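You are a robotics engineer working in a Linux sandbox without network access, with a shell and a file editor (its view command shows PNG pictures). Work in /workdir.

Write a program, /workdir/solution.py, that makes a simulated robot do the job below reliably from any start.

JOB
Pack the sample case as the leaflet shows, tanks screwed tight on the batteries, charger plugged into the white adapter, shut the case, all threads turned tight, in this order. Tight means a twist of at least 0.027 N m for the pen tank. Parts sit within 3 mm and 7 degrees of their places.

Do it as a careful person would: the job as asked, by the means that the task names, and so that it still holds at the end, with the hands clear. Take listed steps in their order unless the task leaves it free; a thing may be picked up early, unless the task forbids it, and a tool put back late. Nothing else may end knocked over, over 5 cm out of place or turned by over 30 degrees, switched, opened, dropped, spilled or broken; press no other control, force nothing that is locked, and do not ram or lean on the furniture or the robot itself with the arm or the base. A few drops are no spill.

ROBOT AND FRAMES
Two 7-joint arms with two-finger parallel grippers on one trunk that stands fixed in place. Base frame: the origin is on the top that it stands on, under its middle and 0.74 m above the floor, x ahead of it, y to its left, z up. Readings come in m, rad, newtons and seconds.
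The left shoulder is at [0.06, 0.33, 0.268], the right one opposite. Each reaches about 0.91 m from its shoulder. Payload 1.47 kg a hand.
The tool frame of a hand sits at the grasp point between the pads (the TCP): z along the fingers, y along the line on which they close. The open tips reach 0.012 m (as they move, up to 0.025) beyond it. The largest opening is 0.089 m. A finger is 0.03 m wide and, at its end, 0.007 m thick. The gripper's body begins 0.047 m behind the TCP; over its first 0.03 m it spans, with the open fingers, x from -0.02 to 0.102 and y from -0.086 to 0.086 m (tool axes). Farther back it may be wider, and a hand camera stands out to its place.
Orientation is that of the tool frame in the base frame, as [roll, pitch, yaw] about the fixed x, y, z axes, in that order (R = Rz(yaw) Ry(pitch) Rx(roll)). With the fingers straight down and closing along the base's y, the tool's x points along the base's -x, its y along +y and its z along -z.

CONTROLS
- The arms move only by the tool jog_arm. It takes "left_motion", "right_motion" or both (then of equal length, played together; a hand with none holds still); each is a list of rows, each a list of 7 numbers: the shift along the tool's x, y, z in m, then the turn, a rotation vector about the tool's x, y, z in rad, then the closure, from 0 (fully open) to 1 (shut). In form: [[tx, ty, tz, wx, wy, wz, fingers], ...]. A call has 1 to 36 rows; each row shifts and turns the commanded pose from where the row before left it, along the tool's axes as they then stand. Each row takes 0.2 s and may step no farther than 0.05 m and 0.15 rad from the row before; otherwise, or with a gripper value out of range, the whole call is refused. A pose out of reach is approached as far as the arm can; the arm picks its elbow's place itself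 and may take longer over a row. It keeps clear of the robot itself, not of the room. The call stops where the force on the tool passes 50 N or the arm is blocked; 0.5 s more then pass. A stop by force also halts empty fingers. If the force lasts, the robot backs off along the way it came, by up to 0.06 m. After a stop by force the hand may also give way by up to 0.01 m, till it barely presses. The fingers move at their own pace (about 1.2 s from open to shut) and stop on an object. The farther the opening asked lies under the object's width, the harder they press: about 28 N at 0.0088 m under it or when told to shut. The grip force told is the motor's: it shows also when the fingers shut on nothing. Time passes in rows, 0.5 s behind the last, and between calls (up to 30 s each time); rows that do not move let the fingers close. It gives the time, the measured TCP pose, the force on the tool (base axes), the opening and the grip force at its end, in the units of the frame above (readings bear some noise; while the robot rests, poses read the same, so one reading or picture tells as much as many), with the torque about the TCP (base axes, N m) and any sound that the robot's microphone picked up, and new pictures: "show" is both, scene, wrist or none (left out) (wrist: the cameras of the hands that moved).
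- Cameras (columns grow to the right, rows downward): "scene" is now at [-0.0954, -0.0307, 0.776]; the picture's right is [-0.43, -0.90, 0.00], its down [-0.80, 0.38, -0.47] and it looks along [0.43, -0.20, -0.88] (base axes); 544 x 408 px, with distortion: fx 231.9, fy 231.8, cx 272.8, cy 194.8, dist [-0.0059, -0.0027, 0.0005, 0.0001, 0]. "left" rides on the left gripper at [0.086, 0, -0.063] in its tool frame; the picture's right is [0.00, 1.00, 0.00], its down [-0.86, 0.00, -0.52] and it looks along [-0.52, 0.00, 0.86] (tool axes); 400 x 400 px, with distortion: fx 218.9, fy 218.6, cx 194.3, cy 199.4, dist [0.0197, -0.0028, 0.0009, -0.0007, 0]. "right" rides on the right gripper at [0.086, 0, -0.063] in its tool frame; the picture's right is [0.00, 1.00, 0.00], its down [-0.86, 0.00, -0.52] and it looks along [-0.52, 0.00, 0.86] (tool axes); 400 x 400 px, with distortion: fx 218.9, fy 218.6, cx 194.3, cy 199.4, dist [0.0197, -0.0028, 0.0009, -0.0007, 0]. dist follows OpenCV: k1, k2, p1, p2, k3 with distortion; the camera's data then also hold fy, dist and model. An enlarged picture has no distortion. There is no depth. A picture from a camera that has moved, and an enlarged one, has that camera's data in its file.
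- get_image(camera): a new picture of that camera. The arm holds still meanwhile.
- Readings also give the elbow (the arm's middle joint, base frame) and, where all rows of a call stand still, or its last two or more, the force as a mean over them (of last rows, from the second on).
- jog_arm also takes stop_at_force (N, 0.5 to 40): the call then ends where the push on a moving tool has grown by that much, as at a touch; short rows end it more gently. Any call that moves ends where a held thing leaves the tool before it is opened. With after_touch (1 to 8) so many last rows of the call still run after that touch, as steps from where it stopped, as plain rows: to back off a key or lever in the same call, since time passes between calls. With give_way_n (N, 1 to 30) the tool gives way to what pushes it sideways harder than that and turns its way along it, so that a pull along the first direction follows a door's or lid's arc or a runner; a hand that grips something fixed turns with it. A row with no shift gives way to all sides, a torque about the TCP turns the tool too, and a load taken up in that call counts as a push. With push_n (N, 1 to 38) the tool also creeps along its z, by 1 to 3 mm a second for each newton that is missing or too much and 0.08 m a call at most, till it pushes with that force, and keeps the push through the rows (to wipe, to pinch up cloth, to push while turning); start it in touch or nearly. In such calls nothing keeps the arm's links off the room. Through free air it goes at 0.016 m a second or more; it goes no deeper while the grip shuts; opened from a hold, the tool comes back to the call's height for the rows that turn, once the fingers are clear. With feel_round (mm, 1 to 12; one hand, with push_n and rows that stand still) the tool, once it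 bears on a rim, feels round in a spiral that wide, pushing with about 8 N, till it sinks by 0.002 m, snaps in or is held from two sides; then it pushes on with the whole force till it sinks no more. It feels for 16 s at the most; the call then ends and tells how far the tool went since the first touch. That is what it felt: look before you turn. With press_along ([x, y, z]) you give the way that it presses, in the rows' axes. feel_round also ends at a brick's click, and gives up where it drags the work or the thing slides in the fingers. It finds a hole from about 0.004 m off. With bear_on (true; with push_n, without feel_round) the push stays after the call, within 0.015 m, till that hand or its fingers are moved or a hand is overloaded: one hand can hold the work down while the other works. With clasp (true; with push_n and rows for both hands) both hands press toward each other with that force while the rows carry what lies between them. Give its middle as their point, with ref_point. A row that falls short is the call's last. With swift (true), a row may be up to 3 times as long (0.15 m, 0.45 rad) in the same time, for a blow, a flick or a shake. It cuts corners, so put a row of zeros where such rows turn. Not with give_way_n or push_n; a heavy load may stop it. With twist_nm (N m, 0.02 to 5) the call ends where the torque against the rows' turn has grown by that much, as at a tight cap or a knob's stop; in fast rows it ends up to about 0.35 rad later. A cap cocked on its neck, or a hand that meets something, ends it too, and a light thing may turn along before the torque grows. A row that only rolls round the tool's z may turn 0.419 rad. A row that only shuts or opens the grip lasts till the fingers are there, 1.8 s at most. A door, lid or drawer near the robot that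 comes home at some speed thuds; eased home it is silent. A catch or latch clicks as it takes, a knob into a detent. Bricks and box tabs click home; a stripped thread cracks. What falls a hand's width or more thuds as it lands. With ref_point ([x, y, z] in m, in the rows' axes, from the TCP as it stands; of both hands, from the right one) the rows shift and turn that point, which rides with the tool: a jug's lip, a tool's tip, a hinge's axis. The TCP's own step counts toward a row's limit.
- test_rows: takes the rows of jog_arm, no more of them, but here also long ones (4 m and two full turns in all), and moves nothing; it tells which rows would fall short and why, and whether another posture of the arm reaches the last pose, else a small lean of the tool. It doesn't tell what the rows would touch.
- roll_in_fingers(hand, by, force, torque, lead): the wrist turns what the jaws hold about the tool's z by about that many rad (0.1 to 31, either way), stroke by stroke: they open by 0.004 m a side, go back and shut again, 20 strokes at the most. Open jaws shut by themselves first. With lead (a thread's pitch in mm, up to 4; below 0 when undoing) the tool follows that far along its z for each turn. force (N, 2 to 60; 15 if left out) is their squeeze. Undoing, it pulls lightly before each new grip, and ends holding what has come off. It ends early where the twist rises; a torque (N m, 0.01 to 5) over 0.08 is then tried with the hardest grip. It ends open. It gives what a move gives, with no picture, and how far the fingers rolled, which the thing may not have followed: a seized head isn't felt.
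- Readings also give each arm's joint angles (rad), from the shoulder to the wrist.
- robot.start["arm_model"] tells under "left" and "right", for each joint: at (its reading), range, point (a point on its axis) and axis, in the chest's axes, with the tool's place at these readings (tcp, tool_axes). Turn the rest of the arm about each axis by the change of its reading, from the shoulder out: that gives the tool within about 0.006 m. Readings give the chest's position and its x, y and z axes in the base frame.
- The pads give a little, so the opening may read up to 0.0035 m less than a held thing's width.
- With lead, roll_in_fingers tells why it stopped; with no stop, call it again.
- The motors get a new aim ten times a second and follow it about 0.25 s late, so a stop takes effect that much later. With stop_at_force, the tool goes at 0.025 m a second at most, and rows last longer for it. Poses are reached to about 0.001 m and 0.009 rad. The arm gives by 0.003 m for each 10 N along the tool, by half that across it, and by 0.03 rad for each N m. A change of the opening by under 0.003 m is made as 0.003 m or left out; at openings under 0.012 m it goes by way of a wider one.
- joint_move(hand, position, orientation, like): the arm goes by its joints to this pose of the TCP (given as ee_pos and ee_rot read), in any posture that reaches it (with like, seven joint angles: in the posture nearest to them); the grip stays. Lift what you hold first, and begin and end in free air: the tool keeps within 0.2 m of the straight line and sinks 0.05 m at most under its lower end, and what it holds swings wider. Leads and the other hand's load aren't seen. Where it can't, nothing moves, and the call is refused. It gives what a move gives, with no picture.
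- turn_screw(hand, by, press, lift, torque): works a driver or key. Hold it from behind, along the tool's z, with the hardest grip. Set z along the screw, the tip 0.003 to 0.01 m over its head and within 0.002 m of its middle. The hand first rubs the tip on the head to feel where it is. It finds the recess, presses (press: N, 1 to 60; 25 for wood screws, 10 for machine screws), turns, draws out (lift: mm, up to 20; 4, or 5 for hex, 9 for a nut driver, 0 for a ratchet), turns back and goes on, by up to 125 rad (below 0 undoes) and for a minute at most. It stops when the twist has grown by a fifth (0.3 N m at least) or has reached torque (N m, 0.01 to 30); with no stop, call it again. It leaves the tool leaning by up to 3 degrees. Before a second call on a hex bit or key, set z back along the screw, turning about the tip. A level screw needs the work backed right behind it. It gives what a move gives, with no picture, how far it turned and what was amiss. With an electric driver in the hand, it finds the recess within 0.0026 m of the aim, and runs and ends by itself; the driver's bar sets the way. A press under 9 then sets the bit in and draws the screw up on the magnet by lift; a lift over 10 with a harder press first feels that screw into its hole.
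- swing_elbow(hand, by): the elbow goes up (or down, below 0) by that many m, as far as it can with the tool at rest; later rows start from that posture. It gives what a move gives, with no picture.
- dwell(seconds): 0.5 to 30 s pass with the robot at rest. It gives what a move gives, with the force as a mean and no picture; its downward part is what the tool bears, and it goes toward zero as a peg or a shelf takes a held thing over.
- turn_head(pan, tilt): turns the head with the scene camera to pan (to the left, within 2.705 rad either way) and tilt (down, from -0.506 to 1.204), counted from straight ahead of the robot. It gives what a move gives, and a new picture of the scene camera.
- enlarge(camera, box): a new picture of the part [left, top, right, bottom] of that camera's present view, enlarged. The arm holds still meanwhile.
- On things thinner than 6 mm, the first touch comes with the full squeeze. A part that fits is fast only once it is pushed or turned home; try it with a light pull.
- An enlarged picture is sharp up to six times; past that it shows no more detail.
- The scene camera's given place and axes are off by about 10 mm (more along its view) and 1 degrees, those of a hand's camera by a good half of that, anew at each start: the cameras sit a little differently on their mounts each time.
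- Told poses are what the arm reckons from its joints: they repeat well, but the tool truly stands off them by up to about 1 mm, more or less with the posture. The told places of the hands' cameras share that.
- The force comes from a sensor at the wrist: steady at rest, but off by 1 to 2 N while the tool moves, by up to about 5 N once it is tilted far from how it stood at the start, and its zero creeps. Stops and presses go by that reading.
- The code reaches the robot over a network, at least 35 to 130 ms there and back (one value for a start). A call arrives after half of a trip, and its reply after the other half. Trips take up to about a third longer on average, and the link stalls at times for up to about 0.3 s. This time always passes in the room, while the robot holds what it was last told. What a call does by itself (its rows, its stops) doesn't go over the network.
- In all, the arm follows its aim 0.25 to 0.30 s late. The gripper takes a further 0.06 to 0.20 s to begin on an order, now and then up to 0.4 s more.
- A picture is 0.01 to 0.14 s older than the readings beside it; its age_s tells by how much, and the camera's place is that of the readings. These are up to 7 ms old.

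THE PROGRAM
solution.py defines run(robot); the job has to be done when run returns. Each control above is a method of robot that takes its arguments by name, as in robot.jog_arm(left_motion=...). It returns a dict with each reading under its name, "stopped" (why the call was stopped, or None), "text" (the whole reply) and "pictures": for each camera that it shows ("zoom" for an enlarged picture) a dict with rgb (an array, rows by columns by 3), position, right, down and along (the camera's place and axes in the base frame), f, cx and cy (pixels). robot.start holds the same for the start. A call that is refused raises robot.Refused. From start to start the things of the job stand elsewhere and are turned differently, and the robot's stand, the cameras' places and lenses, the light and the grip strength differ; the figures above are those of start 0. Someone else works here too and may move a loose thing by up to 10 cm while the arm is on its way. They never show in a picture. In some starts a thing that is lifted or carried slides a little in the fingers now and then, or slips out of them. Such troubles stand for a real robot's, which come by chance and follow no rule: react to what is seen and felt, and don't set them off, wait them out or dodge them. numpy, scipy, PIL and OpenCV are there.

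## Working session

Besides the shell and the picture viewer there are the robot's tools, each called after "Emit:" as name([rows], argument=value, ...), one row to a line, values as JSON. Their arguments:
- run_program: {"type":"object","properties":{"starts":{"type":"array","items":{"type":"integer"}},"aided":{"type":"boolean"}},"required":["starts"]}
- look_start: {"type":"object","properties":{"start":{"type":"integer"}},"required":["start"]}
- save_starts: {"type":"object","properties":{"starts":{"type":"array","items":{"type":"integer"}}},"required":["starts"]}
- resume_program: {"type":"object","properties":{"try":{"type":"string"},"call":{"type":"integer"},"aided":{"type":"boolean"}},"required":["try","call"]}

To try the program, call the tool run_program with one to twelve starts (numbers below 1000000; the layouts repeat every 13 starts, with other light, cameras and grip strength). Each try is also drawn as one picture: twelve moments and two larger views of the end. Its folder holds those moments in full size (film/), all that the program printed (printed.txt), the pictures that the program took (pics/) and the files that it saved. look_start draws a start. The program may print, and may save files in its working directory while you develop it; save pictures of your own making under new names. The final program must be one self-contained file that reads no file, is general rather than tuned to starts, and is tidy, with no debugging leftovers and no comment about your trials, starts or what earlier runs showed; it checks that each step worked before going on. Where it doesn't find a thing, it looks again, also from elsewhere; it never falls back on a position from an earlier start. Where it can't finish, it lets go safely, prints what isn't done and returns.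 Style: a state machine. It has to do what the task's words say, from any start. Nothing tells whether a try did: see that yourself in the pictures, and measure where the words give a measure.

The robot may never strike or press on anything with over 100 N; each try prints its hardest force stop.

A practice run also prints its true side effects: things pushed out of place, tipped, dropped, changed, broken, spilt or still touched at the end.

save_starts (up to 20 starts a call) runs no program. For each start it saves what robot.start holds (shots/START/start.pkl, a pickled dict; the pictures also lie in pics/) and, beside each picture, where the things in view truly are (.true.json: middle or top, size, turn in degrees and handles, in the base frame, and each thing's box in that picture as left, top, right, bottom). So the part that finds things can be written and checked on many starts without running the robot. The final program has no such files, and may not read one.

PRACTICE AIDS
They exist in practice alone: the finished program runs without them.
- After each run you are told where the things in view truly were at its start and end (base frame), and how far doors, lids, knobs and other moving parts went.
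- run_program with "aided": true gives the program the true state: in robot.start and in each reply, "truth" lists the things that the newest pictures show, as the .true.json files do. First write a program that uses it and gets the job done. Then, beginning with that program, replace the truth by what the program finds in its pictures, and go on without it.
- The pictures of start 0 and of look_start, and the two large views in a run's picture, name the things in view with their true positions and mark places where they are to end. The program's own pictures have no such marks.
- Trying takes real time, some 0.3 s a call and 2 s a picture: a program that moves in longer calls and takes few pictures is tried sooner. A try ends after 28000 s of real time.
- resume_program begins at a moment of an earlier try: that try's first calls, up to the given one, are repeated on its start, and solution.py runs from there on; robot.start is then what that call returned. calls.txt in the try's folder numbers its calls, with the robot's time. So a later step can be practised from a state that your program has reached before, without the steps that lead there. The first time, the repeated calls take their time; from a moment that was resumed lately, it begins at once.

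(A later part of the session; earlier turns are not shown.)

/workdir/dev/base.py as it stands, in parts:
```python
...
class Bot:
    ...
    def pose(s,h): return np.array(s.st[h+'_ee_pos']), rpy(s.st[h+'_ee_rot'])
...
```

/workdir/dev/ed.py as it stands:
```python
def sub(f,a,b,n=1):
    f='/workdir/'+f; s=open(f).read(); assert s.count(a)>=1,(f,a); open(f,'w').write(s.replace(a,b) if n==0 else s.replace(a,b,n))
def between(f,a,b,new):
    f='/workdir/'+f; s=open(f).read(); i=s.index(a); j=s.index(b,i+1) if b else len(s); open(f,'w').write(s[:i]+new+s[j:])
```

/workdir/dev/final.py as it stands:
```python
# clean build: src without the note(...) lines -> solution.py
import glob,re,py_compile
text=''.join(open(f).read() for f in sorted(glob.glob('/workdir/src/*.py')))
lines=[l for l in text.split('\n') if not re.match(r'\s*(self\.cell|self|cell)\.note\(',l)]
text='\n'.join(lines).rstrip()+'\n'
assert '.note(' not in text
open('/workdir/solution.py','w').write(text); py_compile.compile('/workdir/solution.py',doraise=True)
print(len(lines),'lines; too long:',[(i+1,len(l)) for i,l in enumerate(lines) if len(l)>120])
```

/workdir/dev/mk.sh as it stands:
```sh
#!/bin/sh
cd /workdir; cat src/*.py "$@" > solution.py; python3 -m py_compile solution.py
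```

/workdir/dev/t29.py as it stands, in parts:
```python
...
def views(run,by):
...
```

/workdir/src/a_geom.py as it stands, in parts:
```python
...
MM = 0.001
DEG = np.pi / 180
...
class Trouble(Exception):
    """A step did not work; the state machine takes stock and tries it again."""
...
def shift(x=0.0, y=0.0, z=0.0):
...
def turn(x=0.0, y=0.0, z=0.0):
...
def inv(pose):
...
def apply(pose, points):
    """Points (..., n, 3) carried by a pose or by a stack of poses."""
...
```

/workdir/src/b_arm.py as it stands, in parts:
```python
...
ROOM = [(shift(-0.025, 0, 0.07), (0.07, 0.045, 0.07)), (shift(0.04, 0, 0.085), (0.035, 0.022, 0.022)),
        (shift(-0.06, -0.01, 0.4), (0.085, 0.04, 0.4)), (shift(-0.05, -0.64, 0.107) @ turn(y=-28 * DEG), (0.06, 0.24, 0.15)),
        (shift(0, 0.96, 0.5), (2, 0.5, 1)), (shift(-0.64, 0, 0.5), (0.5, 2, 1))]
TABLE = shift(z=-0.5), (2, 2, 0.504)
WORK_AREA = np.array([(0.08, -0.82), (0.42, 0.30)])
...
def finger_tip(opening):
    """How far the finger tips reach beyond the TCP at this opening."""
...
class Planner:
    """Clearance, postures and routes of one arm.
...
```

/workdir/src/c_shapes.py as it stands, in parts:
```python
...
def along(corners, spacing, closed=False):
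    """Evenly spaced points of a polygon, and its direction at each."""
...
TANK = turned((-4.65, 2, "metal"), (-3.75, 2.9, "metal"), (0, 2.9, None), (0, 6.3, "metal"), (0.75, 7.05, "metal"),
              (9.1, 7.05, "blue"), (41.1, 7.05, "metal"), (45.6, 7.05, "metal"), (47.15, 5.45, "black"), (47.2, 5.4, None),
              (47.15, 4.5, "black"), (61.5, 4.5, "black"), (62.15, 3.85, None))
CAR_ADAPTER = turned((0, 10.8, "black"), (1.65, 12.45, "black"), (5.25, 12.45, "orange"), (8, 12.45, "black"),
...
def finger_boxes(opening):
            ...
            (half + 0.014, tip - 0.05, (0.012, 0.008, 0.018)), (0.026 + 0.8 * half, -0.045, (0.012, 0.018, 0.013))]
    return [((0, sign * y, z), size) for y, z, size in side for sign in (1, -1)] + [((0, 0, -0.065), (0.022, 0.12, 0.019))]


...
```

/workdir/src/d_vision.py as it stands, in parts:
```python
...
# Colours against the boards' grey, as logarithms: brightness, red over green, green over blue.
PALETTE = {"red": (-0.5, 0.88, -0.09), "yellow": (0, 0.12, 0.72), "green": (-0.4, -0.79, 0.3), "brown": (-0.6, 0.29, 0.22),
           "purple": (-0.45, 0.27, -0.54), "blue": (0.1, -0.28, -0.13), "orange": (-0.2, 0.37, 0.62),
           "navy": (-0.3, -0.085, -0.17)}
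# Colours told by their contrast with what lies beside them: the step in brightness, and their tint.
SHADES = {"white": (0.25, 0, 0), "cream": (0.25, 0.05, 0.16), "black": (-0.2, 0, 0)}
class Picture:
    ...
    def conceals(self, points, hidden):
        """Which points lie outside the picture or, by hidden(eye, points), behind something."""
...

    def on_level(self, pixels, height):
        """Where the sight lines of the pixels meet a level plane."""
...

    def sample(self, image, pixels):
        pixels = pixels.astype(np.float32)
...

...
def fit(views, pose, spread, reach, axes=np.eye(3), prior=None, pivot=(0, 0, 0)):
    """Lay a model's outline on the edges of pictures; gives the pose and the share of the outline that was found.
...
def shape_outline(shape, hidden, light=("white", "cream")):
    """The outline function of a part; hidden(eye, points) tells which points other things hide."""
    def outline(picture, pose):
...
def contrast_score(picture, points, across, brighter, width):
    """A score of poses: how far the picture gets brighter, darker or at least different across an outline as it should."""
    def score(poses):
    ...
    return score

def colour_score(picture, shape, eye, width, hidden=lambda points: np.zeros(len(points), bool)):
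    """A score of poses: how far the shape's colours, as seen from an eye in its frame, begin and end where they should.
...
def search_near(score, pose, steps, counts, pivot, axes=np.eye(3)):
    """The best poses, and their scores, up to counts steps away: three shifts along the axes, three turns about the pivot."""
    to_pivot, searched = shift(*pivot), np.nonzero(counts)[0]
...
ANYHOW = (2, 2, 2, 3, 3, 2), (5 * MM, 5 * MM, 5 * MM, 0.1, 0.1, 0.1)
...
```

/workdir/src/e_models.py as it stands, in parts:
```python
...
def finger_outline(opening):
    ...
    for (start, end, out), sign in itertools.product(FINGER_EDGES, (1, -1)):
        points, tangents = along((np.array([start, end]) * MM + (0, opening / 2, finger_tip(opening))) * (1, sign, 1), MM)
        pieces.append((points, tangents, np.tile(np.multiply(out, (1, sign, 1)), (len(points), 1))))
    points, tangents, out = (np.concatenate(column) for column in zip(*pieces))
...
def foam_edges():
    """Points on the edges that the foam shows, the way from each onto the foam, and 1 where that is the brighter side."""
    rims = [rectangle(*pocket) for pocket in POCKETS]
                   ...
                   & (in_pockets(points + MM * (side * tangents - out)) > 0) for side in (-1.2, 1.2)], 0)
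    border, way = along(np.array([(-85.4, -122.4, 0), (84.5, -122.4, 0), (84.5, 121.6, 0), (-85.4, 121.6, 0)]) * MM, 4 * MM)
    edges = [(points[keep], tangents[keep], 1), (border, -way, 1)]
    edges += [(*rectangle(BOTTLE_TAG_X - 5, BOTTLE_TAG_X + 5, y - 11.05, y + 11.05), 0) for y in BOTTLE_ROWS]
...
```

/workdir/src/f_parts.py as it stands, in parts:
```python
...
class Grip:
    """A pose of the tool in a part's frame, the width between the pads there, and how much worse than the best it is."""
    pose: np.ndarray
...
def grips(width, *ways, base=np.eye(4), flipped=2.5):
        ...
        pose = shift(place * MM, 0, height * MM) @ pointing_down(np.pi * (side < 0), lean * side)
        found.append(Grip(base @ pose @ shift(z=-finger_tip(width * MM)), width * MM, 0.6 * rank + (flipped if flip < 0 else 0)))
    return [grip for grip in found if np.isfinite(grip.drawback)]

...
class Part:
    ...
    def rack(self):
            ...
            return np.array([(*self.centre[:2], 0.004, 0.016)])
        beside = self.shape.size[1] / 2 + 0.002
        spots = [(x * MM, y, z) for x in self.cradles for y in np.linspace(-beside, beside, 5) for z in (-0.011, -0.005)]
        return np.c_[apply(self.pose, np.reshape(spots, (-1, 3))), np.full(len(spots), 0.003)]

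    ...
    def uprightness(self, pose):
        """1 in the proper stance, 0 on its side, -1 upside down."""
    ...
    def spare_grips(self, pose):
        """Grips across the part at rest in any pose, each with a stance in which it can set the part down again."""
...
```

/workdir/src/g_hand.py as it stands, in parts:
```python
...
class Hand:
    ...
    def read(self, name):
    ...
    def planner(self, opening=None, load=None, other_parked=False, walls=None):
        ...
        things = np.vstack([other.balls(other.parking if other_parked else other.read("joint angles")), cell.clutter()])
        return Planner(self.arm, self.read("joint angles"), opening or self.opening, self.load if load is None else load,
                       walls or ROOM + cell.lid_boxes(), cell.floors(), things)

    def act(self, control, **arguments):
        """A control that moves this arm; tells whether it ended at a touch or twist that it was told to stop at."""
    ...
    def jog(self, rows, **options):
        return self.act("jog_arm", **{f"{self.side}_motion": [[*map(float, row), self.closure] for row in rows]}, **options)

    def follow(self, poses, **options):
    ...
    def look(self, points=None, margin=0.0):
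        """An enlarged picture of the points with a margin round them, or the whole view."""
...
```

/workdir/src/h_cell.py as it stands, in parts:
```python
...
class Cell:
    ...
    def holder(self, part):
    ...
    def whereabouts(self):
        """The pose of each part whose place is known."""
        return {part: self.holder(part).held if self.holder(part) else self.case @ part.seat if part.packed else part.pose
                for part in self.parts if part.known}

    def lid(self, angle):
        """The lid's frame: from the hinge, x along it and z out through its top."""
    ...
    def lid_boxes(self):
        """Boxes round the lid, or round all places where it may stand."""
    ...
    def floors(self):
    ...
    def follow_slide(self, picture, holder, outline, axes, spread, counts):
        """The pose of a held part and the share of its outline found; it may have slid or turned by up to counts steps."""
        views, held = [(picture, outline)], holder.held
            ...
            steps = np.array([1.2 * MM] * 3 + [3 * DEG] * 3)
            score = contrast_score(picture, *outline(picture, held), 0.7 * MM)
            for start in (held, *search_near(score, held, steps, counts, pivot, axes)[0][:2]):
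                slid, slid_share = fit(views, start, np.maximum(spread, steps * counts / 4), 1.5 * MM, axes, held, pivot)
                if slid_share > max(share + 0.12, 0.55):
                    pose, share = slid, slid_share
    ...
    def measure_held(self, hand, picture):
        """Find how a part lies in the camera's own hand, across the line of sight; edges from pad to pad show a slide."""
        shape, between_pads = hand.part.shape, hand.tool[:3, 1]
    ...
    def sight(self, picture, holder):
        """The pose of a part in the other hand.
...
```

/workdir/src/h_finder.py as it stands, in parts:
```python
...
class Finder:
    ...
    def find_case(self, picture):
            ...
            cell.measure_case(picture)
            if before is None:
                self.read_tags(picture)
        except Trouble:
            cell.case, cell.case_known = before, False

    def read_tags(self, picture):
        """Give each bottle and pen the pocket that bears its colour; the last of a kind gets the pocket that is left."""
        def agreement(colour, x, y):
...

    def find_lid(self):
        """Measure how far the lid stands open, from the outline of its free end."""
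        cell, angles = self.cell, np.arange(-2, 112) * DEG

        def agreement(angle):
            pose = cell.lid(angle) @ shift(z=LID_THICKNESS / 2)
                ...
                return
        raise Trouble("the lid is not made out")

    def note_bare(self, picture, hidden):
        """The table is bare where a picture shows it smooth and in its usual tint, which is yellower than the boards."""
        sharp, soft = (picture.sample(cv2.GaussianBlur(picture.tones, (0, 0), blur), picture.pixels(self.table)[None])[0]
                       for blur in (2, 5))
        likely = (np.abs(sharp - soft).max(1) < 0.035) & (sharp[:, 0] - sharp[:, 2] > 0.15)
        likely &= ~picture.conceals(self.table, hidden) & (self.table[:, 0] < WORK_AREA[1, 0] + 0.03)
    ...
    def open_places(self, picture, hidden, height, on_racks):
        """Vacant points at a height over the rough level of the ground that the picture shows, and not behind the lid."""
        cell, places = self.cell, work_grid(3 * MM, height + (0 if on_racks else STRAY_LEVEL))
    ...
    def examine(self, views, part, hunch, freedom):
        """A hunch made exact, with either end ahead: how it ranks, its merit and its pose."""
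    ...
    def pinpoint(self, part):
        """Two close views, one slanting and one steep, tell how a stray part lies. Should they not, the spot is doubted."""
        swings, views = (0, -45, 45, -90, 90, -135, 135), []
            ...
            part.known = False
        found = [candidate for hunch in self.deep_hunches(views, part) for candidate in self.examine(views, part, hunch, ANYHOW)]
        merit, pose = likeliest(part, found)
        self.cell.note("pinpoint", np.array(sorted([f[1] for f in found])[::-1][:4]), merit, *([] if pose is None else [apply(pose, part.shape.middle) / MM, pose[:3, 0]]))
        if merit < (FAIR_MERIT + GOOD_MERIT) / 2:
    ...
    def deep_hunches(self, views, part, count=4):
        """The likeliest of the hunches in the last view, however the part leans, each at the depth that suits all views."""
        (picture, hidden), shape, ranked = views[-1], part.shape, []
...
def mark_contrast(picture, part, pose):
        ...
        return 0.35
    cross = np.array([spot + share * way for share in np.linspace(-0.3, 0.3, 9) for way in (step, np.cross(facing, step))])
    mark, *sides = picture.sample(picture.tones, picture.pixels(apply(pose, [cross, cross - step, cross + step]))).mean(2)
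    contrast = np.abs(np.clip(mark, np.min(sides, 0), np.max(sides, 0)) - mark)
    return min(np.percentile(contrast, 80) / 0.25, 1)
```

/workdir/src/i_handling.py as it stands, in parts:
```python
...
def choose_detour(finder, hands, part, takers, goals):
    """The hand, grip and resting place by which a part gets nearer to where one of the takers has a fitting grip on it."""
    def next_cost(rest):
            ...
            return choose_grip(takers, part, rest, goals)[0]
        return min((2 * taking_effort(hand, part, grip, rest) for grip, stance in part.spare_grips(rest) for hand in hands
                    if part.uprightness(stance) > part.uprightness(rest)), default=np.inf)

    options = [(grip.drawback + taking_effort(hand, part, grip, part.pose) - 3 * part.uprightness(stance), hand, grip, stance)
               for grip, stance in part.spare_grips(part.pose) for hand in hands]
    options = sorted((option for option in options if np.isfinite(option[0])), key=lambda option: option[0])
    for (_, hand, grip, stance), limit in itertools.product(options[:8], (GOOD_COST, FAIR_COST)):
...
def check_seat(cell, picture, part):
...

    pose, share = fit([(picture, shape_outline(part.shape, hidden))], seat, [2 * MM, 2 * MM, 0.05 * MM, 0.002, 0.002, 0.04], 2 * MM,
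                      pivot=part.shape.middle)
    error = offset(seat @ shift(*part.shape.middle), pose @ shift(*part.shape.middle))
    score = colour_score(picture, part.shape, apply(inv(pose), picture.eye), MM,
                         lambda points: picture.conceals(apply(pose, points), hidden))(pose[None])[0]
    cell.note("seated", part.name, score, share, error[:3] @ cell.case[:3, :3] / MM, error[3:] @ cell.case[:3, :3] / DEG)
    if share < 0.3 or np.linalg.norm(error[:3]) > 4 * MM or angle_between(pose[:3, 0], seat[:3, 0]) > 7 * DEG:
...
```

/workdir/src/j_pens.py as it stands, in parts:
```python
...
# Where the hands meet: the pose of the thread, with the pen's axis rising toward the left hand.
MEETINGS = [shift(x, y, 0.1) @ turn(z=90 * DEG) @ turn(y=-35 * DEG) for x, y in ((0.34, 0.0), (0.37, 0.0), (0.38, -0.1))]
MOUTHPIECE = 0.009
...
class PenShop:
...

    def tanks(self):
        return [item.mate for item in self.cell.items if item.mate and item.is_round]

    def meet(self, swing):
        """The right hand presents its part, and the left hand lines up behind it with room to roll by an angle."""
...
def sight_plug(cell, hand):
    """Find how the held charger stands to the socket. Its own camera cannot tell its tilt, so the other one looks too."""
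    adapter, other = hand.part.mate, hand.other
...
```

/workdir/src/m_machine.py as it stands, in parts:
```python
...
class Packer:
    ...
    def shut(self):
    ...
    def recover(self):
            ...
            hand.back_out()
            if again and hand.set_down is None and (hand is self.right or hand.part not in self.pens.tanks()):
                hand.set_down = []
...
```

```bash
cd /workdir && python3 - <<'E'
exec(open('dev/ed.py').read())
sub('src/b_arm.py',"""        (shift(-0.06, -0.01, 0.4), (0.085, 0.04, 0.4)), (shift(-0.05, -0.64, 0.107) @ turn(y=-28 * DEG), (0.06, 0.24, 0.15)),
""","""        (shift(-0.06, -0.01, 0.4), (0.085, 0.04, 0.4)),
        (shift(-0.05, -0.64, 0.107) @ turn(y=-28 * DEG), (0.06, 0.24, 0.15)),
""")
sub('src/c_shapes.py',"""(47.15, 5.45, "black"), (47.2, 5.4, None),
              (47.15, 4.5""","""(47.15, 5.45, "black"),
              (47.2, 5.4, None), (47.15, 4.5""")
sub('src/c_shapes.py',"""    return [((0, sign * y, z), size) for y, z, size in side for sign in (1, -1)] + [((0, 0, -0.065), (0.022, 0.12, 0.019))]
""","""    palm = (0, 0, -0.065), (0.022, 0.12, 0.019)
    return [((0, sign * y, z), size) for y, z, size in side for sign in (1, -1)] + [palm]
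""")
between('src/d_vision.py','PALETTE = {','# Colours told by','''PALETTE = {"red": (-0.5, 0.88, -0.09), "yellow": (0, 0.12, 0.72), "green": (-0.4, -0.79, 0.3),
           "brown": (-0.6, 0.29, 0.22), "purple": (-0.45, 0.27, -0.54), "blue": (0.1, -0.28, -0.13),
           "orange": (-0.2, 0.37, 0.62), "navy": (-0.3, -0.085, -0.17)}
''')
between('src/d_vision.py','    def on_level(','    def sample(','')
sub('src/d_vision.py','"""A score of poses: how far the picture gets brighter, darker or at least different across an outline as it should."""','"""A score of poses: how far the picture gets brighter, darker or just different across an outline, as it should."""')
sub('src/d_vision.py','"""The best poses, and their scores, up to counts steps away: three shifts along the axes, three turns about the pivot."""','"""The best poses and their scores, up to counts steps away: shifts along the axes, then turns about the pivot."""')
sub('src/e_models.py',"""        points, tangents = along((np.array([start, end]) * MM + (0, opening / 2, finger_tip(opening))) * (1, sign, 1), MM)
""","""        ends = np.array([start, end]) * MM + (0, opening / 2, finger_tip(opening))
        points, tangents = along(ends * (1, sign, 1), MM)
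""")
sub('src/e_models.py','"""Points on the edges that the foam shows, the way from each onto the foam, and 1 where that is the brighter side."""','"""Points on the foam\'s edges, the way from each onto the foam, and 1 where that is the brighter side."""')
sub('src/e_models.py',"""    border, way = along(np.array([(-85.4, -122.4, 0), (84.5, -122.4, 0), (84.5, 121.6, 0), (-85.4, 121.6, 0)]) * MM, 4 * MM)
""","""    front_and_sides = np.array([(-85.4, -122.4, 0), (84.5, -122.4, 0), (84.5, 121.6, 0), (-85.4, 121.6, 0)])
    border, way = along(front_and_sides * MM, 4 * MM)
""")
sub('src/f_parts.py','"""A pose of the tool in a part\'s frame, the width between the pads there, and how much worse than the best it is."""','"""A pose of the tool in a part\'s frame, the width between the pads, and how much worse than the best it is."""')
sub('src/f_parts.py',"""        found.append(Grip(base @ pose @ shift(z=-finger_tip(width * MM)), width * MM, 0.6 * rank + (flipped if flip < 0 else 0)))
""","""        drawback = 0.6 * rank + (flipped if flip < 0 else 0)
        found.append(Grip(base @ pose @ shift(z=-finger_tip(width * MM)), width * MM, drawback))
""")
sub('src/f_parts.py',"""        beside = self.shape.size[1] / 2 + 0.002
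        spots = [(x * MM, y, z) for x in self.cradles for y in np.linspace(-beside, beside, 5) for z in (-0.011, -0.005)]
""","""        across = np.linspace(-1, 1, 5) * (self.shape.size[1] / 2 + 0.002)
        spots = [(x * MM, y, z) for x in self.cradles for y in across for z in (-0.011, -0.005)]
""")
sub('src/g_hand.py',"""        return Planner(self.arm, self.read("joint angles"), opening or self.opening, self.load if load is None else load,
                       walls or ROOM + cell.lid_boxes(), cell.floors(), things)""","""        return Planner(self.arm, self.read("joint angles"), opening or self.opening,
                       self.load if load is None else load, walls or ROOM + cell.lid_boxes(), cell.floors(), things)""")
sub('src/g_hand.py',"""        return self.act("jog_arm", **{f"{self.side}_motion": [[*map(float, row), self.closure] for row in rows]}, **options)
""","""        motion = [[*map(float, row), self.closure] for row in rows]
        return self.act("jog_arm", **{f"{self.side}_motion": motion}, **options)
""")
sub('src/h_cell.py',"""        return {part: self.holder(part).held if self.holder(part) else self.case @ part.seat if part.packed else part.pose
                for part in self.parts if part.known}
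""","""        resting = {part: self.case @ part.seat if part.packed else part.pose for part in self.parts if part.known}
        return resting | {hand.part: hand.held for hand in self.hands.values() if hand.part}
""")
sub('src/h_cell.py','"""The pose of a held part and the share of its outline found; it may have slid or turned by up to counts steps."""','"""The pose of a held part and the share of its outline found; it may have slid by up to counts steps."""')
sub('src/h_cell.py',"""                slid, slid_share = fit(views, start, np.maximum(spread, steps * counts / 4), 1.5 * MM, axes, held, pivot)
""","""                slid, slid_share = fit(views, start, leeway, 1.5 * MM, axes, held, pivot)
""")
sub('src/h_cell.py',"""            score = contrast_score(picture, *outline(picture, held), 0.7 * MM)
""","""            leeway = np.maximum(spread, steps * counts / 4)
            score = contrast_score(picture, *outline(picture, held), 0.7 * MM)
""")
sub('src/h_cell.py','''"""Find how a part lies in the camera's own hand, across the line of sight; edges from pad to pad show a slide."""''','''"""Find how a part lies in the camera's own hand, across the line of sight. Its cross edges show a slide."""''')
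sub('src/h_finder.py','"""Give each bottle and pen the pocket that bears its colour; the last of a kind gets the pocket that is left."""','"""Give each bottle and pen the pocket that bears its colour; the last of a kind gets the one that is left."""')
sub('src/h_finder.py','"""The table is bare where a picture shows it smooth and in its usual tint, which is yellower than the boards."""','"""The table is bare where it looks smooth and has its usual tint, which is yellower than the boards."""')
sub('src/h_finder.py',"""        sharp, soft = (picture.sample(cv2.GaussianBlur(picture.tones, (0, 0), blur), picture.pixels(self.table)[None])[0]
                       for blur in (2, 5))
""","""        pixels = picture.pixels(self.table)[None]
        sharp, soft = (picture.sample(cv2.GaussianBlur(picture.tones, (0, 0), blur), pixels)[0] for blur in (2, 5))
""")
sub('src/h_finder.py','"""Vacant points at a height over the rough level of the ground that the picture shows, and not behind the lid."""','"""Vacant points at a height over the ground\'s rough level, shown by the picture and not behind the lid."""')
sub('src/h_finder.py','"""Two close views, one slanting and one steep, tell how a stray part lies. Should they not, the spot is doubted."""','"""Two close views, one slanting and one steep, tell how a stray part lies; else the spot is doubted."""')
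sub('src/h_finder.py',"""        found = [candidate for hunch in self.deep_hunches(views, part) for candidate in self.examine(views, part, hunch, ANYHOW)]
""","""        found = [candidate for hunch in self.deep_hunches(views, part)
                 for candidate in self.examine(views, part, hunch, ANYHOW)]
""")
sub('src/h_finder.py','"""The likeliest of the hunches in the last view, however the part leans, each at the depth that suits all views."""','"""The part\'s rough pose, and the best hunches of any leaning in the last view, at depths that suit all."""')
sub('src/h_finder.py',"""    cross = np.array([spot + share * way for share in np.linspace(-0.3, 0.3, 9) for way in (step, np.cross(facing, step))])
    mark, *sides = picture.sample(picture.tones, picture.pixels(apply(pose, [cross, cross - step, cross + step]))).mean(2)
""","""    cross = spot + np.vstack([np.outer(np.linspace(-0.3, 0.3, 9), way) for way in (step, np.cross(facing, step))])
    pixels = picture.pixels(apply(pose, [cross, cross - step, cross + step]))
    mark, *sides = picture.sample(picture.tones, pixels).mean(2)
""")
sub('src/i_handling.py','"""The hand, grip and resting place by which a part gets nearer to where one of the takers has a fitting grip on it."""','"""The hand, grip and resting place that bring a part nearer to where a taker has a fitting grip on it."""')
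sub('src/i_handling.py',"""        return min((2 * taking_effort(hand, part, grip, rest) for grip, stance in part.spare_grips(rest) for hand in hands
                    if part.uprightness(stance) > part.uprightness(rest)), default=np.inf)

    options = [(grip.drawback + taking_effort(hand, part, grip, part.pose) - 3 * part.uprightness(stance), hand, grip, stance)
               for grip, stance in part.spare_grips(part.pose) for hand in hands]
""","""        return min((2 * taking_effort(hand, part, grip, rest) for grip, stance in part.spare_grips(rest)
                    for hand in hands if part.uprightness(stance) > part.uprightness(rest)), default=np.inf)

    options = [(grip.drawback + taking_effort(hand, part, grip, part.pose) - 3 * part.uprightness(stance),
                hand, grip, stance) for grip, stance in part.spare_grips(part.pose) for hand in hands]
""")
sub('src/i_handling.py',"""    pose, share = fit([(picture, shape_outline(part.shape, hidden))], seat, [2 * MM, 2 * MM, 0.05 * MM, 0.002, 0.002, 0.04], 2 * MM,
                      pivot=part.shape.middle)
""","""    pose, share = fit([(picture, shape_outline(part.shape, hidden))], seat,
                      [2 * MM, 2 * MM, 0.05 * MM, 0.002, 0.002, 0.04], 2 * MM, pivot=part.shape.middle)
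""")
sub('src/i_handling.py',"""    score = colour_score(picture, part.shape, apply(inv(pose), picture.eye), MM,
                         lambda points: picture.conceals(apply(pose, points), hidden))(pose[None])[0]
    cell.note("seated", part.name, score, share,""","""    cell.note("seated", part.name, 0, share,""")
sub('src/j_pens.py',"""MEETINGS = [shift(x, y, 0.1) @ turn(z=90 * DEG) @ turn(y=-35 * DEG) for x, y in ((0.34, 0.0), (0.37, 0.0), (0.38, -0.1))]""","""MEETINGS = [shift(x, y, 0.1) @ turn(z=90 * DEG) @ turn(y=-35 * DEG) for x, y in ((0.34, 0), (0.37, 0), (0.38, -0.1))]""")
sub('src/j_pens.py','"""Find how the held charger stands to the socket. Its own camera cannot tell its tilt, so the other one looks too."""','"""Find how the held charger stands to the socket. Its own camera cannot tell its tilt, so both cameras look."""')
between('src/j_pens.py','    def tanks(self):','    def meet(','')
sub('src/m_machine.py',"(hand is self.right or hand.part not in self.pens.tanks())","not (hand is self.left and hand.part and hand.part.shape is TANK)")
E
python3 dev/final.py; awk 'length>120 && !/\.note\(/ {print FILENAME":"FNR": "$0}' src/*.py; grep -n "def recover" -A12 src/m_machine.py
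```

```text
2357 lines; too long: []
222:    def recover(self):
223-        """Back the hands out of what they were doing. A step that fails time and again is begun with a new grip."""
224-        again = self.troubles.count(self.troubles[-1]) % 2 == 0
225-        for hand in self.hands:
226-            hand.back_out()
227-            if again and hand.set_down is None and not (hand is self.left and hand.part and hand.part.shape is TANK):
228-                hand.set_down = []
229-        return State.PLAN
230-
231-    def finish(self):
232-        for step, hand in itertools.product((Hand.back_out, self.let_go, Hand.park), self.hands):
233-            try:
234-                step(hand)
```

```bash
cd /workdir && python3 - <<'E'
exec(open('dev/ed.py').read())
sub('src/h_finder.py',"""            if before is None:
                self.read_tags(picture)
        except Trouble:""","""            if before is None:
                self.read_tags(picture)
            cell.lid_angle = None
        except Trouble:""")
sub('src/h_finder.py',"""        raise Trouble("the lid is not made out")""","""        cell.case_known = False
        raise Trouble("the lid is not made out")""")
sub('src/m_machine.py',"""    def find_lid(self):
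        self.finder.find_lid()
""",'''    def find_lid(self):
        """Measure the lid's angle. While the case can be looked into, it is inspected anew before it is shut."""
        self.finder.find_lid()
        self.inspected &= self.cell.lid_angle < 65 * DEG
''')
E
dev/mk.sh && (python3 dev/sim.py 0 2 4 6 8 > /tmp/s1.txt 2>&1 & python3 dev/sim.py 9 11 drop=charger st=1 > /tmp/s2.txt 2>&1; wait) ; tail -n 12 /tmp/s1.txt /tmp/s2.txt | cut -c1-260
```

```text
==> /tmp/s1.txt <==
0 OK tan:r whi:r tan:r pur:r car:r whi:r* down whi:l cha:l red:r yel:r gre:r bro:r tin:l coi:l coi:l coi:r | gap 9 ('pick', 'white adapter') calls 421 moves 183 15s
2 OK tan:r whi:r tan:r pur:r car:r whi:l cha:r red:r yel:r gre:r bro:r tin:r coi:l coi:r coi:r | gap 7 ('pick', 'charger') calls 417 moves 189 15s
4 OK tan:r whi:r tan:r pur:r car:r whi:l cha:l red:r yel:r gre:r bro:r tin:l coi:l coi:r coi:r | gap 12 ('place', 'charger') calls 396 moves 168 12s
6 OK tan:r whi:r tan:r pur:r car:r whi:l cha:l red:r yel:r gre:r bro:r tin:l coi:l coi:r coi:r | gap 11 ('pick', 'green bottle') calls 390 moves 162 11s
8 OK OPEN tan:r whi:r tan:r pur:r car:l whi:l cha:l red:r yel:r gre:r bro:r tin:l coi:l coi:l coi:l | gap 7 ('place', 'tin') calls 406 moves 172 11s

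==> /tmp/s2.txt <==
9 OK DROP(0.28 0.08 0.00 x=[ 1.  -0.1  0. ]) plug_in!the charger slipped out of the left hand cha:l* down cha:r* down cha:l | gap 8 ('put_down', 'charger') calls 456 moves 200 18s
11 OK DROP(0.24 -0.00 0.00 x=[0.7 0.7 0. ]) pick!the charger slipped out of the left hand cha:- cha:r* down cha:l* down | gap 8 ('pick', 'car adapter') calls 442 moves 186 19s
```

```bash
cd /workdir && dev/mk.sh dev/probe.py dev/drop.py
```

```text
(no output)
```

Emit:
run_program(starts=[65,66,67,68,69,70], aided=true)

```text
start 65: the program ran to its end; ended at 1939 s after 1334 calls; force stops 0; side effects: none; picture: runs/038_start65/film.png
truly, at the start (base frame, m): sample case middle [0.294, -0.224, 0.013], turned 75.0 degrees; tobacco sample bottle middle [0.182, -0.625, 0.02], turned -67.0 degrees; vanilla sample bottle middle [0.202, -0.671, 0.02], turned -67.0 degrees; cherry sample bottle middle [0.162, -0.579, 0.02], turned -67.0 degrees; white mains adapter middle [0.178, -0.044, 0.02], turned 93.0 degrees; car adapter middle [0.168, 0.054, 0.02], turned -177.0 degrees; spare coil middle [0.236, 0.034, 0.02], turned 93.0 degrees; spare coil middle [0.234, 0.074, 0.02], turned 93.0 degrees; spare coil middle [0.232, 0.114, 0.02], turned 93.0 degrees; seal tin middle [0.321, 0.093, 0.014], turned 93.0 degrees; pen tank middle [0.372, -0.016, 0.02], turned -177.0 degrees; pen tank middle [0.322, -0.018, 0.02], turned -177.0 degrees; plug-in charger middle [0.252, -0.04, 0.02], turned 93.0 degrees; sample case lid middle [0.179, -0.194, 0.113], turned to 98.0 degrees (shut 0.0, open 100.0); parts board middle [0.264, 0.035, 0.009], turned 93.0 degrees
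truly, at the end (base frame, m): sample case middle [0.294, -0.224, 0.013], turned 75.0 degrees; tobacco sample bottle middle [0.232, -0.312, 0.026], turned -105.0 degrees; menthol sample bottle middle [0.241, -0.274, 0.026], turned 165.0 degrees; vanilla sample bottle middle [0.251, -0.238, 0.026], turned -105.0 degrees; cherry sample bottle middle [0.26, -0.201, 0.026], turned -105.0 degrees; white mains adapter middle [0.332, 0.243, 0.02], turned 50.0 degrees; spare coil middle [0.378, -0.162, 0.03], turned -11.0 degrees; spare coil middle [0.371, -0.186, 0.03], turned 180.0 degrees; spare coil middle [0.384, -0.137, 0.03], turned -12.0 degrees; seal tin middle [0.272, -0.115, 0.029], turned -119.0 degrees; pen tank middle [0.325, -0.234, 0.025], turned -15.0 degrees; pen tank middle [0.356, -0.243, 0.025], turned -14.0 degrees; plug-in charger middle [0.299, 0.209, 0.007], turned 44.0 degrees; parts board middle [0.226, -0.584, 0.009], turned 113.0 degrees; sample case leaflet middle [-0.059, -0.635, 0.133], turned 91.0 degrees
truly, parts that move: sample case lid turns from 0 (shut) to 100 (open) degrees: 98 at the start, -0 to 98.3 on the way, -0 at the end

start 66: the program ran to its end; ended at 1524 s after 926 calls; force stops 0; side effects: none; picture: runs/038_start66/film.png
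truly, at the start (base frame, m): sample case middle [0.268, -0.287, 0.013], turned 93.0 degrees; white pen battery middle [0.34, -0.525, 0.02], turned 175.0 degrees; purple pen battery middle [0.29, -0.521, 0.02], turned 175.0 degrees; tobacco sample bottle middle [0.175, -0.563, 0.02], turned -95.0 degrees; menthol sample bottle middle [0.183, -0.463, 0.02], turned -95.0 degrees; vanilla sample bottle middle [0.171, -0.613, 0.02], turned -95.0 degrees; cherry sample bottle middle [0.179, -0.513, 0.02], turned -95.0 degrees; white mains adapter middle [0.126, -0.019, 0.02], turned 97.0 degrees; car adapter middle [0.109, 0.078, 0.02], turned -173.0 degrees; spare coil middle [0.178, 0.063, 0.02], turned 97.0 degrees; spare coil middle [0.173, 0.103, 0.02], turned 97.0 degrees; spare coil middle [0.168, 0.142, 0.02], turned 97.0 degrees; seal tin middle [0.259, 0.128, 0.014], turned 97.0 degrees; pen tank middle [0.317, 0.023, 0.02], turned -173.0 degrees; pen tank middle [0.268, 0.017, 0.02], turned -173.0 degrees; plug-in charger middle [0.199, -0.01, 0.02], turned 97.0 degrees
truly, at the end (base frame, m): sample case middle [0.268, -0.287, 0.013], turned 93.0 degrees; tobacco sample bottle middle [0.234, -0.39, 0.026], turned -88.0 degrees; menthol sample bottle middle [0.232, -0.351, 0.026], turned -88.0 degrees; vanilla sample bottle middle [0.231, -0.313, 0.026], turned -87.0 degrees; spare coil middle [0.081, -0.173, 0.007], turned -139.0 degrees; seal tin middle [0.213, -0.189, 0.029], turned 97.0 degrees; pen tank middle [0.332, -0.286, 0.025], turned 2.0 degrees; pen tank middle [0.3, -0.288, 0.025], turned 3.0 degrees; parts board middle [0.233, -0.548, 0.009], turned 85.0 degrees

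start 67: the program ran to its end; ended at 1435 s after 891 calls; force stops 0; side effects: none; picture: runs/038_start67/film.png
truly, at the start (base frame, m): sample case middle [0.277, -0.225, 0.013], turned 58.0 degrees; white pen battery middle [0.4, -0.577, 0.02], turned 165.0 degrees; purple pen battery middle [0.352, -0.564, 0.02], turned 165.0 degrees; tobacco sample bottle middle [0.231, -0.585, 0.02], turned -105.0 degrees; menthol sample bottle middle [0.257, -0.488, 0.02], turned -105.0 degrees; vanilla sample bottle middle [0.218, -0.633, 0.02], turned -105.0 degrees; cherry sample bottle middle [0.244, -0.537, 0.02], turned -105.0 degrees; white mains adapter middle [0.141, 0.022, 0.02], turned 84.0 degrees; car adapter middle [0.147, 0.121, 0.02], turned 174.0 degrees; spare coil middle [0.211, 0.091, 0.02], turned 84.0 degrees; spare coil middle [0.215, 0.13, 0.02], turned 84.0 degrees; spare coil middle [0.219, 0.17, 0.02], turned 84.0 degrees; seal tin middle [0.304, 0.136, 0.014], turned 84.0 degrees; pen tank middle [0.337, 0.021, 0.02], turned 174.0 degrees; pen tank middle [0.287, 0.026, 0.02], turned 174.0 degrees; plug-in charger middle [0.215, 0.015, 0.02], turned 84.0 degrees
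truly, at the end (base frame, m): sample case middle [0.277, -0.225, 0.013], turned 58.0 degrees; tobacco sample bottle middle [0.191, -0.29, 0.026], turned -122.0 degrees; menthol sample bottle middle [0.212, -0.258, 0.026], turned -122.0 degrees; vanilla sample bottle middle [0.232, -0.225, 0.026], turned -122.0 degrees; spare coil middle [0.362, -0.212, 0.03], turned 117.0 degrees; spare coil middle [0.375, -0.19, 0.03], turned -38.0 degrees; seal tin middle [0.288, -0.113, 0.029], turned -174.0 degrees; pen tank middle [0.331, -0.261, 0.025], turned -32.0 degrees; pen tank middle [0.304, -0.244, 0.025], turned -32.0 degrees; plug-in charger middle [0.289, -0.165, 0.027], turned 59.0 degrees; parts board middle [0.29, -0.58, 0.009], turned 75.0 degrees; sample case leaflet middle [-0.046, -0.633, 0.133], turned 88.0 degrees

start 68: the program ran to its end; ended at 2181 s after 1366 calls; force stops 0; side effects: none; picture: runs/038_start68/film.png
truly, at the start (base frame, m): sample case middle [0.281, -0.243, 0.013], turned 84.0 degrees; white pen battery middle [0.332, -0.58, 0.02], turned 152.0 degrees; purple pen battery middle [0.288, -0.557, 0.02], turned 152.0 degrees; tobacco sample bottle middle [0.167, -0.549, 0.02], turned -118.0 degrees; menthol sample bottle middle [0.214, -0.461, 0.02], turned -118.0 degrees; vanilla sample bottle middle [0.143, -0.593, 0.02], turned -118.0 degrees; cherry sample bottle middle [0.19, -0.505, 0.02], turned -118.0 degrees; white mains adapter middle [0.162, -0.039, 0.02], turned 92.0 degrees; car adapter middle [0.153, 0.06, 0.02], turned -178.0 degrees; spare coil middle [0.221, 0.039, 0.02], turned 92.0 degrees; spare coil middle [0.22, 0.079, 0.02], turned 92.0 degrees; spare coil middle [0.218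, 0.119, 0.02], turned 92.0 degrees; seal tin middle [0.307, 0.097, 0.014], turned 92.0 degrees; pen tank middle [0.356, -0.013, 0.02], turned -178.0 degrees; pen tank middle [0.306, -0.015, 0.02], turned -178.0 degrees; plug-in charger middle [0.236, -0.036, 0.02], turned 92.0 degrees
truly, at the end (base frame, m): sample case middle [0.281, -0.243, 0.013], turned 84.0 degrees; tobacco sample bottle middle [0.232, -0.338, 0.026], turned -96.0 degrees; menthol sample bottle middle [0.235, -0.3, 0.026], turned -96.0 degrees; vanilla sample bottle middle [0.239, -0.262, 0.026], turned -96.0 degrees; cherry sample bottle middle [0.184, -0.526, 0.013], turned -124.0 degrees; spare coil middle [0.414, -0.027, 0.011], turned 33.0 degrees; pen tank middle [0.344, -0.251, 0.025], turned -7.0 degrees; parts board middle [0.225, -0.559, 0.009], turned 62.0 degrees

start 69: the program ran to its end; ended at 1736 s after 1237 calls; force stops 0; side effects: sc tin on the floor; picture: runs/038_start69/film.png
truly, at the start (base frame, m): sample case middle [0.253, -0.228, 0.013], turned 96.0 degrees; white pen battery middle [0.307, -0.537, 0.02], turned 164.0 degrees; purple pen battery middle [0.259, -0.523, 0.02], turned 164.0 degrees; vanilla sample bottle middle [0.124, -0.59, 0.02], turned -106.0 degrees; white mains adapter middle [0.126, 0.004, 0.02], turned 84.0 degrees; car adapter middle [0.131, 0.103, 0.02], turned 174.0 degrees; seal tin middle [0.289, 0.119, 0.014], turned 84.0 degrees; pen tank middle [0.322, 0.003, 0.02], turned 174.0 degrees; pen tank middle [0.273, 0.008, 0.02], turned 174.0 degrees; plug-in charger middle [0.2, -0.003, 0.02], turned 84.0 degrees; parts board middle [0.223, 0.07, 0.009], turned 84.0 degrees; sample case lid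 middle [0.136, -0.239, 0.113], turned to 97.1 degrees (shut 0.0, open 100.0)
truly, at the end (base frame, m): sample case middle [0.253, -0.228, 0.013], turned 96.0 degrees; tobacco sample bottle middle [0.224, -0.331, 0.026], turned -84.0 degrees; menthol sample bottle middle [0.22, -0.293, 0.026], turned -84.0 degrees; vanilla sample bottle middle [0.216, -0.256, 0.026], turned -84.0 degrees; seal tin middle [0.641, 0.455, -0.73], turned -172.0 degrees; pen tank middle [0.316, -0.223, 0.025], turned 6.0 degrees; parts board middle [0.197, -0.538, 0.009], turned 74.0 degrees
truly, parts that move: sample case lid turns from 0 (shut) to 100 (open) degrees: 97.1 at the start, -0 to 97.3 on the way, -0 at the end

start 70: the program ran to its end; ended at 1301 s after 889 calls; force stops 0; side effects: none; picture: runs/038_start70/film.png
truly, at the start (base frame, m): sample case middle [0.268, -0.283, 0.013], turned 94.0 degrees; white pen battery middle [0.319, -0.595, 0.02], turned 162.0 degrees; purple pen battery middle [0.272, -0.58, 0.02], turned 162.0 degrees; tobacco sample bottle middle [0.151, -0.594, 0.02], turned -108.0 degrees; menthol sample bottle middle [0.182, -0.499, 0.02], turned -108.0 degrees; vanilla sample bottle middle [0.135, -0.641, 0.02], turned -108.0 degrees; cherry sample bottle middle [0.166, -0.546, 0.02], turned -108.0 degrees; white mains adapter middle [0.144, -0.022, 0.02], turned 81.0 degrees; car adapter middle [0.154, 0.077, 0.02], turned 171.0 degrees; spare coil middle [0.217, 0.043, 0.02], turned 81.0 degrees; spare coil middle [0.223, 0.083, 0.02], turned 81.0 degrees; spare coil middle [0.229, 0.122, 0.02], turned 81.0 degrees; seal tin middle [0.312, 0.084, 0.014], turned 81.0 degrees; pen tank middle [0.34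, -0.033, 0.02], turned 171.0 degrees; pen tank middle [0.29, -0.025, 0.02], turned 171.0 degrees; plug-in charger middle [0.218, -0.033, 0.02], turned 81.0 degrees
truly, at the end (base frame, m): sample case middle [0.268, -0.283, 0.013], turned 94.0 degrees; tobacco sample bottle middle [0.235, -0.386, 0.026], turned -87.0 degrees; menthol sample bottle middle [0.232, -0.348, 0.026], turned -86.0 degrees; vanilla sample bottle middle [0.23, -0.31, 0.026], turned -86.0 degrees; spare coil middle [0.327, -0.198, 0.03], turned -5.0 degrees; seal tin middle [0.212, -0.185, 0.029], turned 85.0 degrees; pen tank middle [0.332, -0.281, 0.025], turned 3.0 degrees; pen tank middle [0.301, -0.283, 0.025], turned 4.0 degrees; plug-in charger middle [0.242, -0.227, 0.027], turned 94.0 degrees; parts board middle [0.21, -0.592, 0.009], turned 72.0 degrees
```

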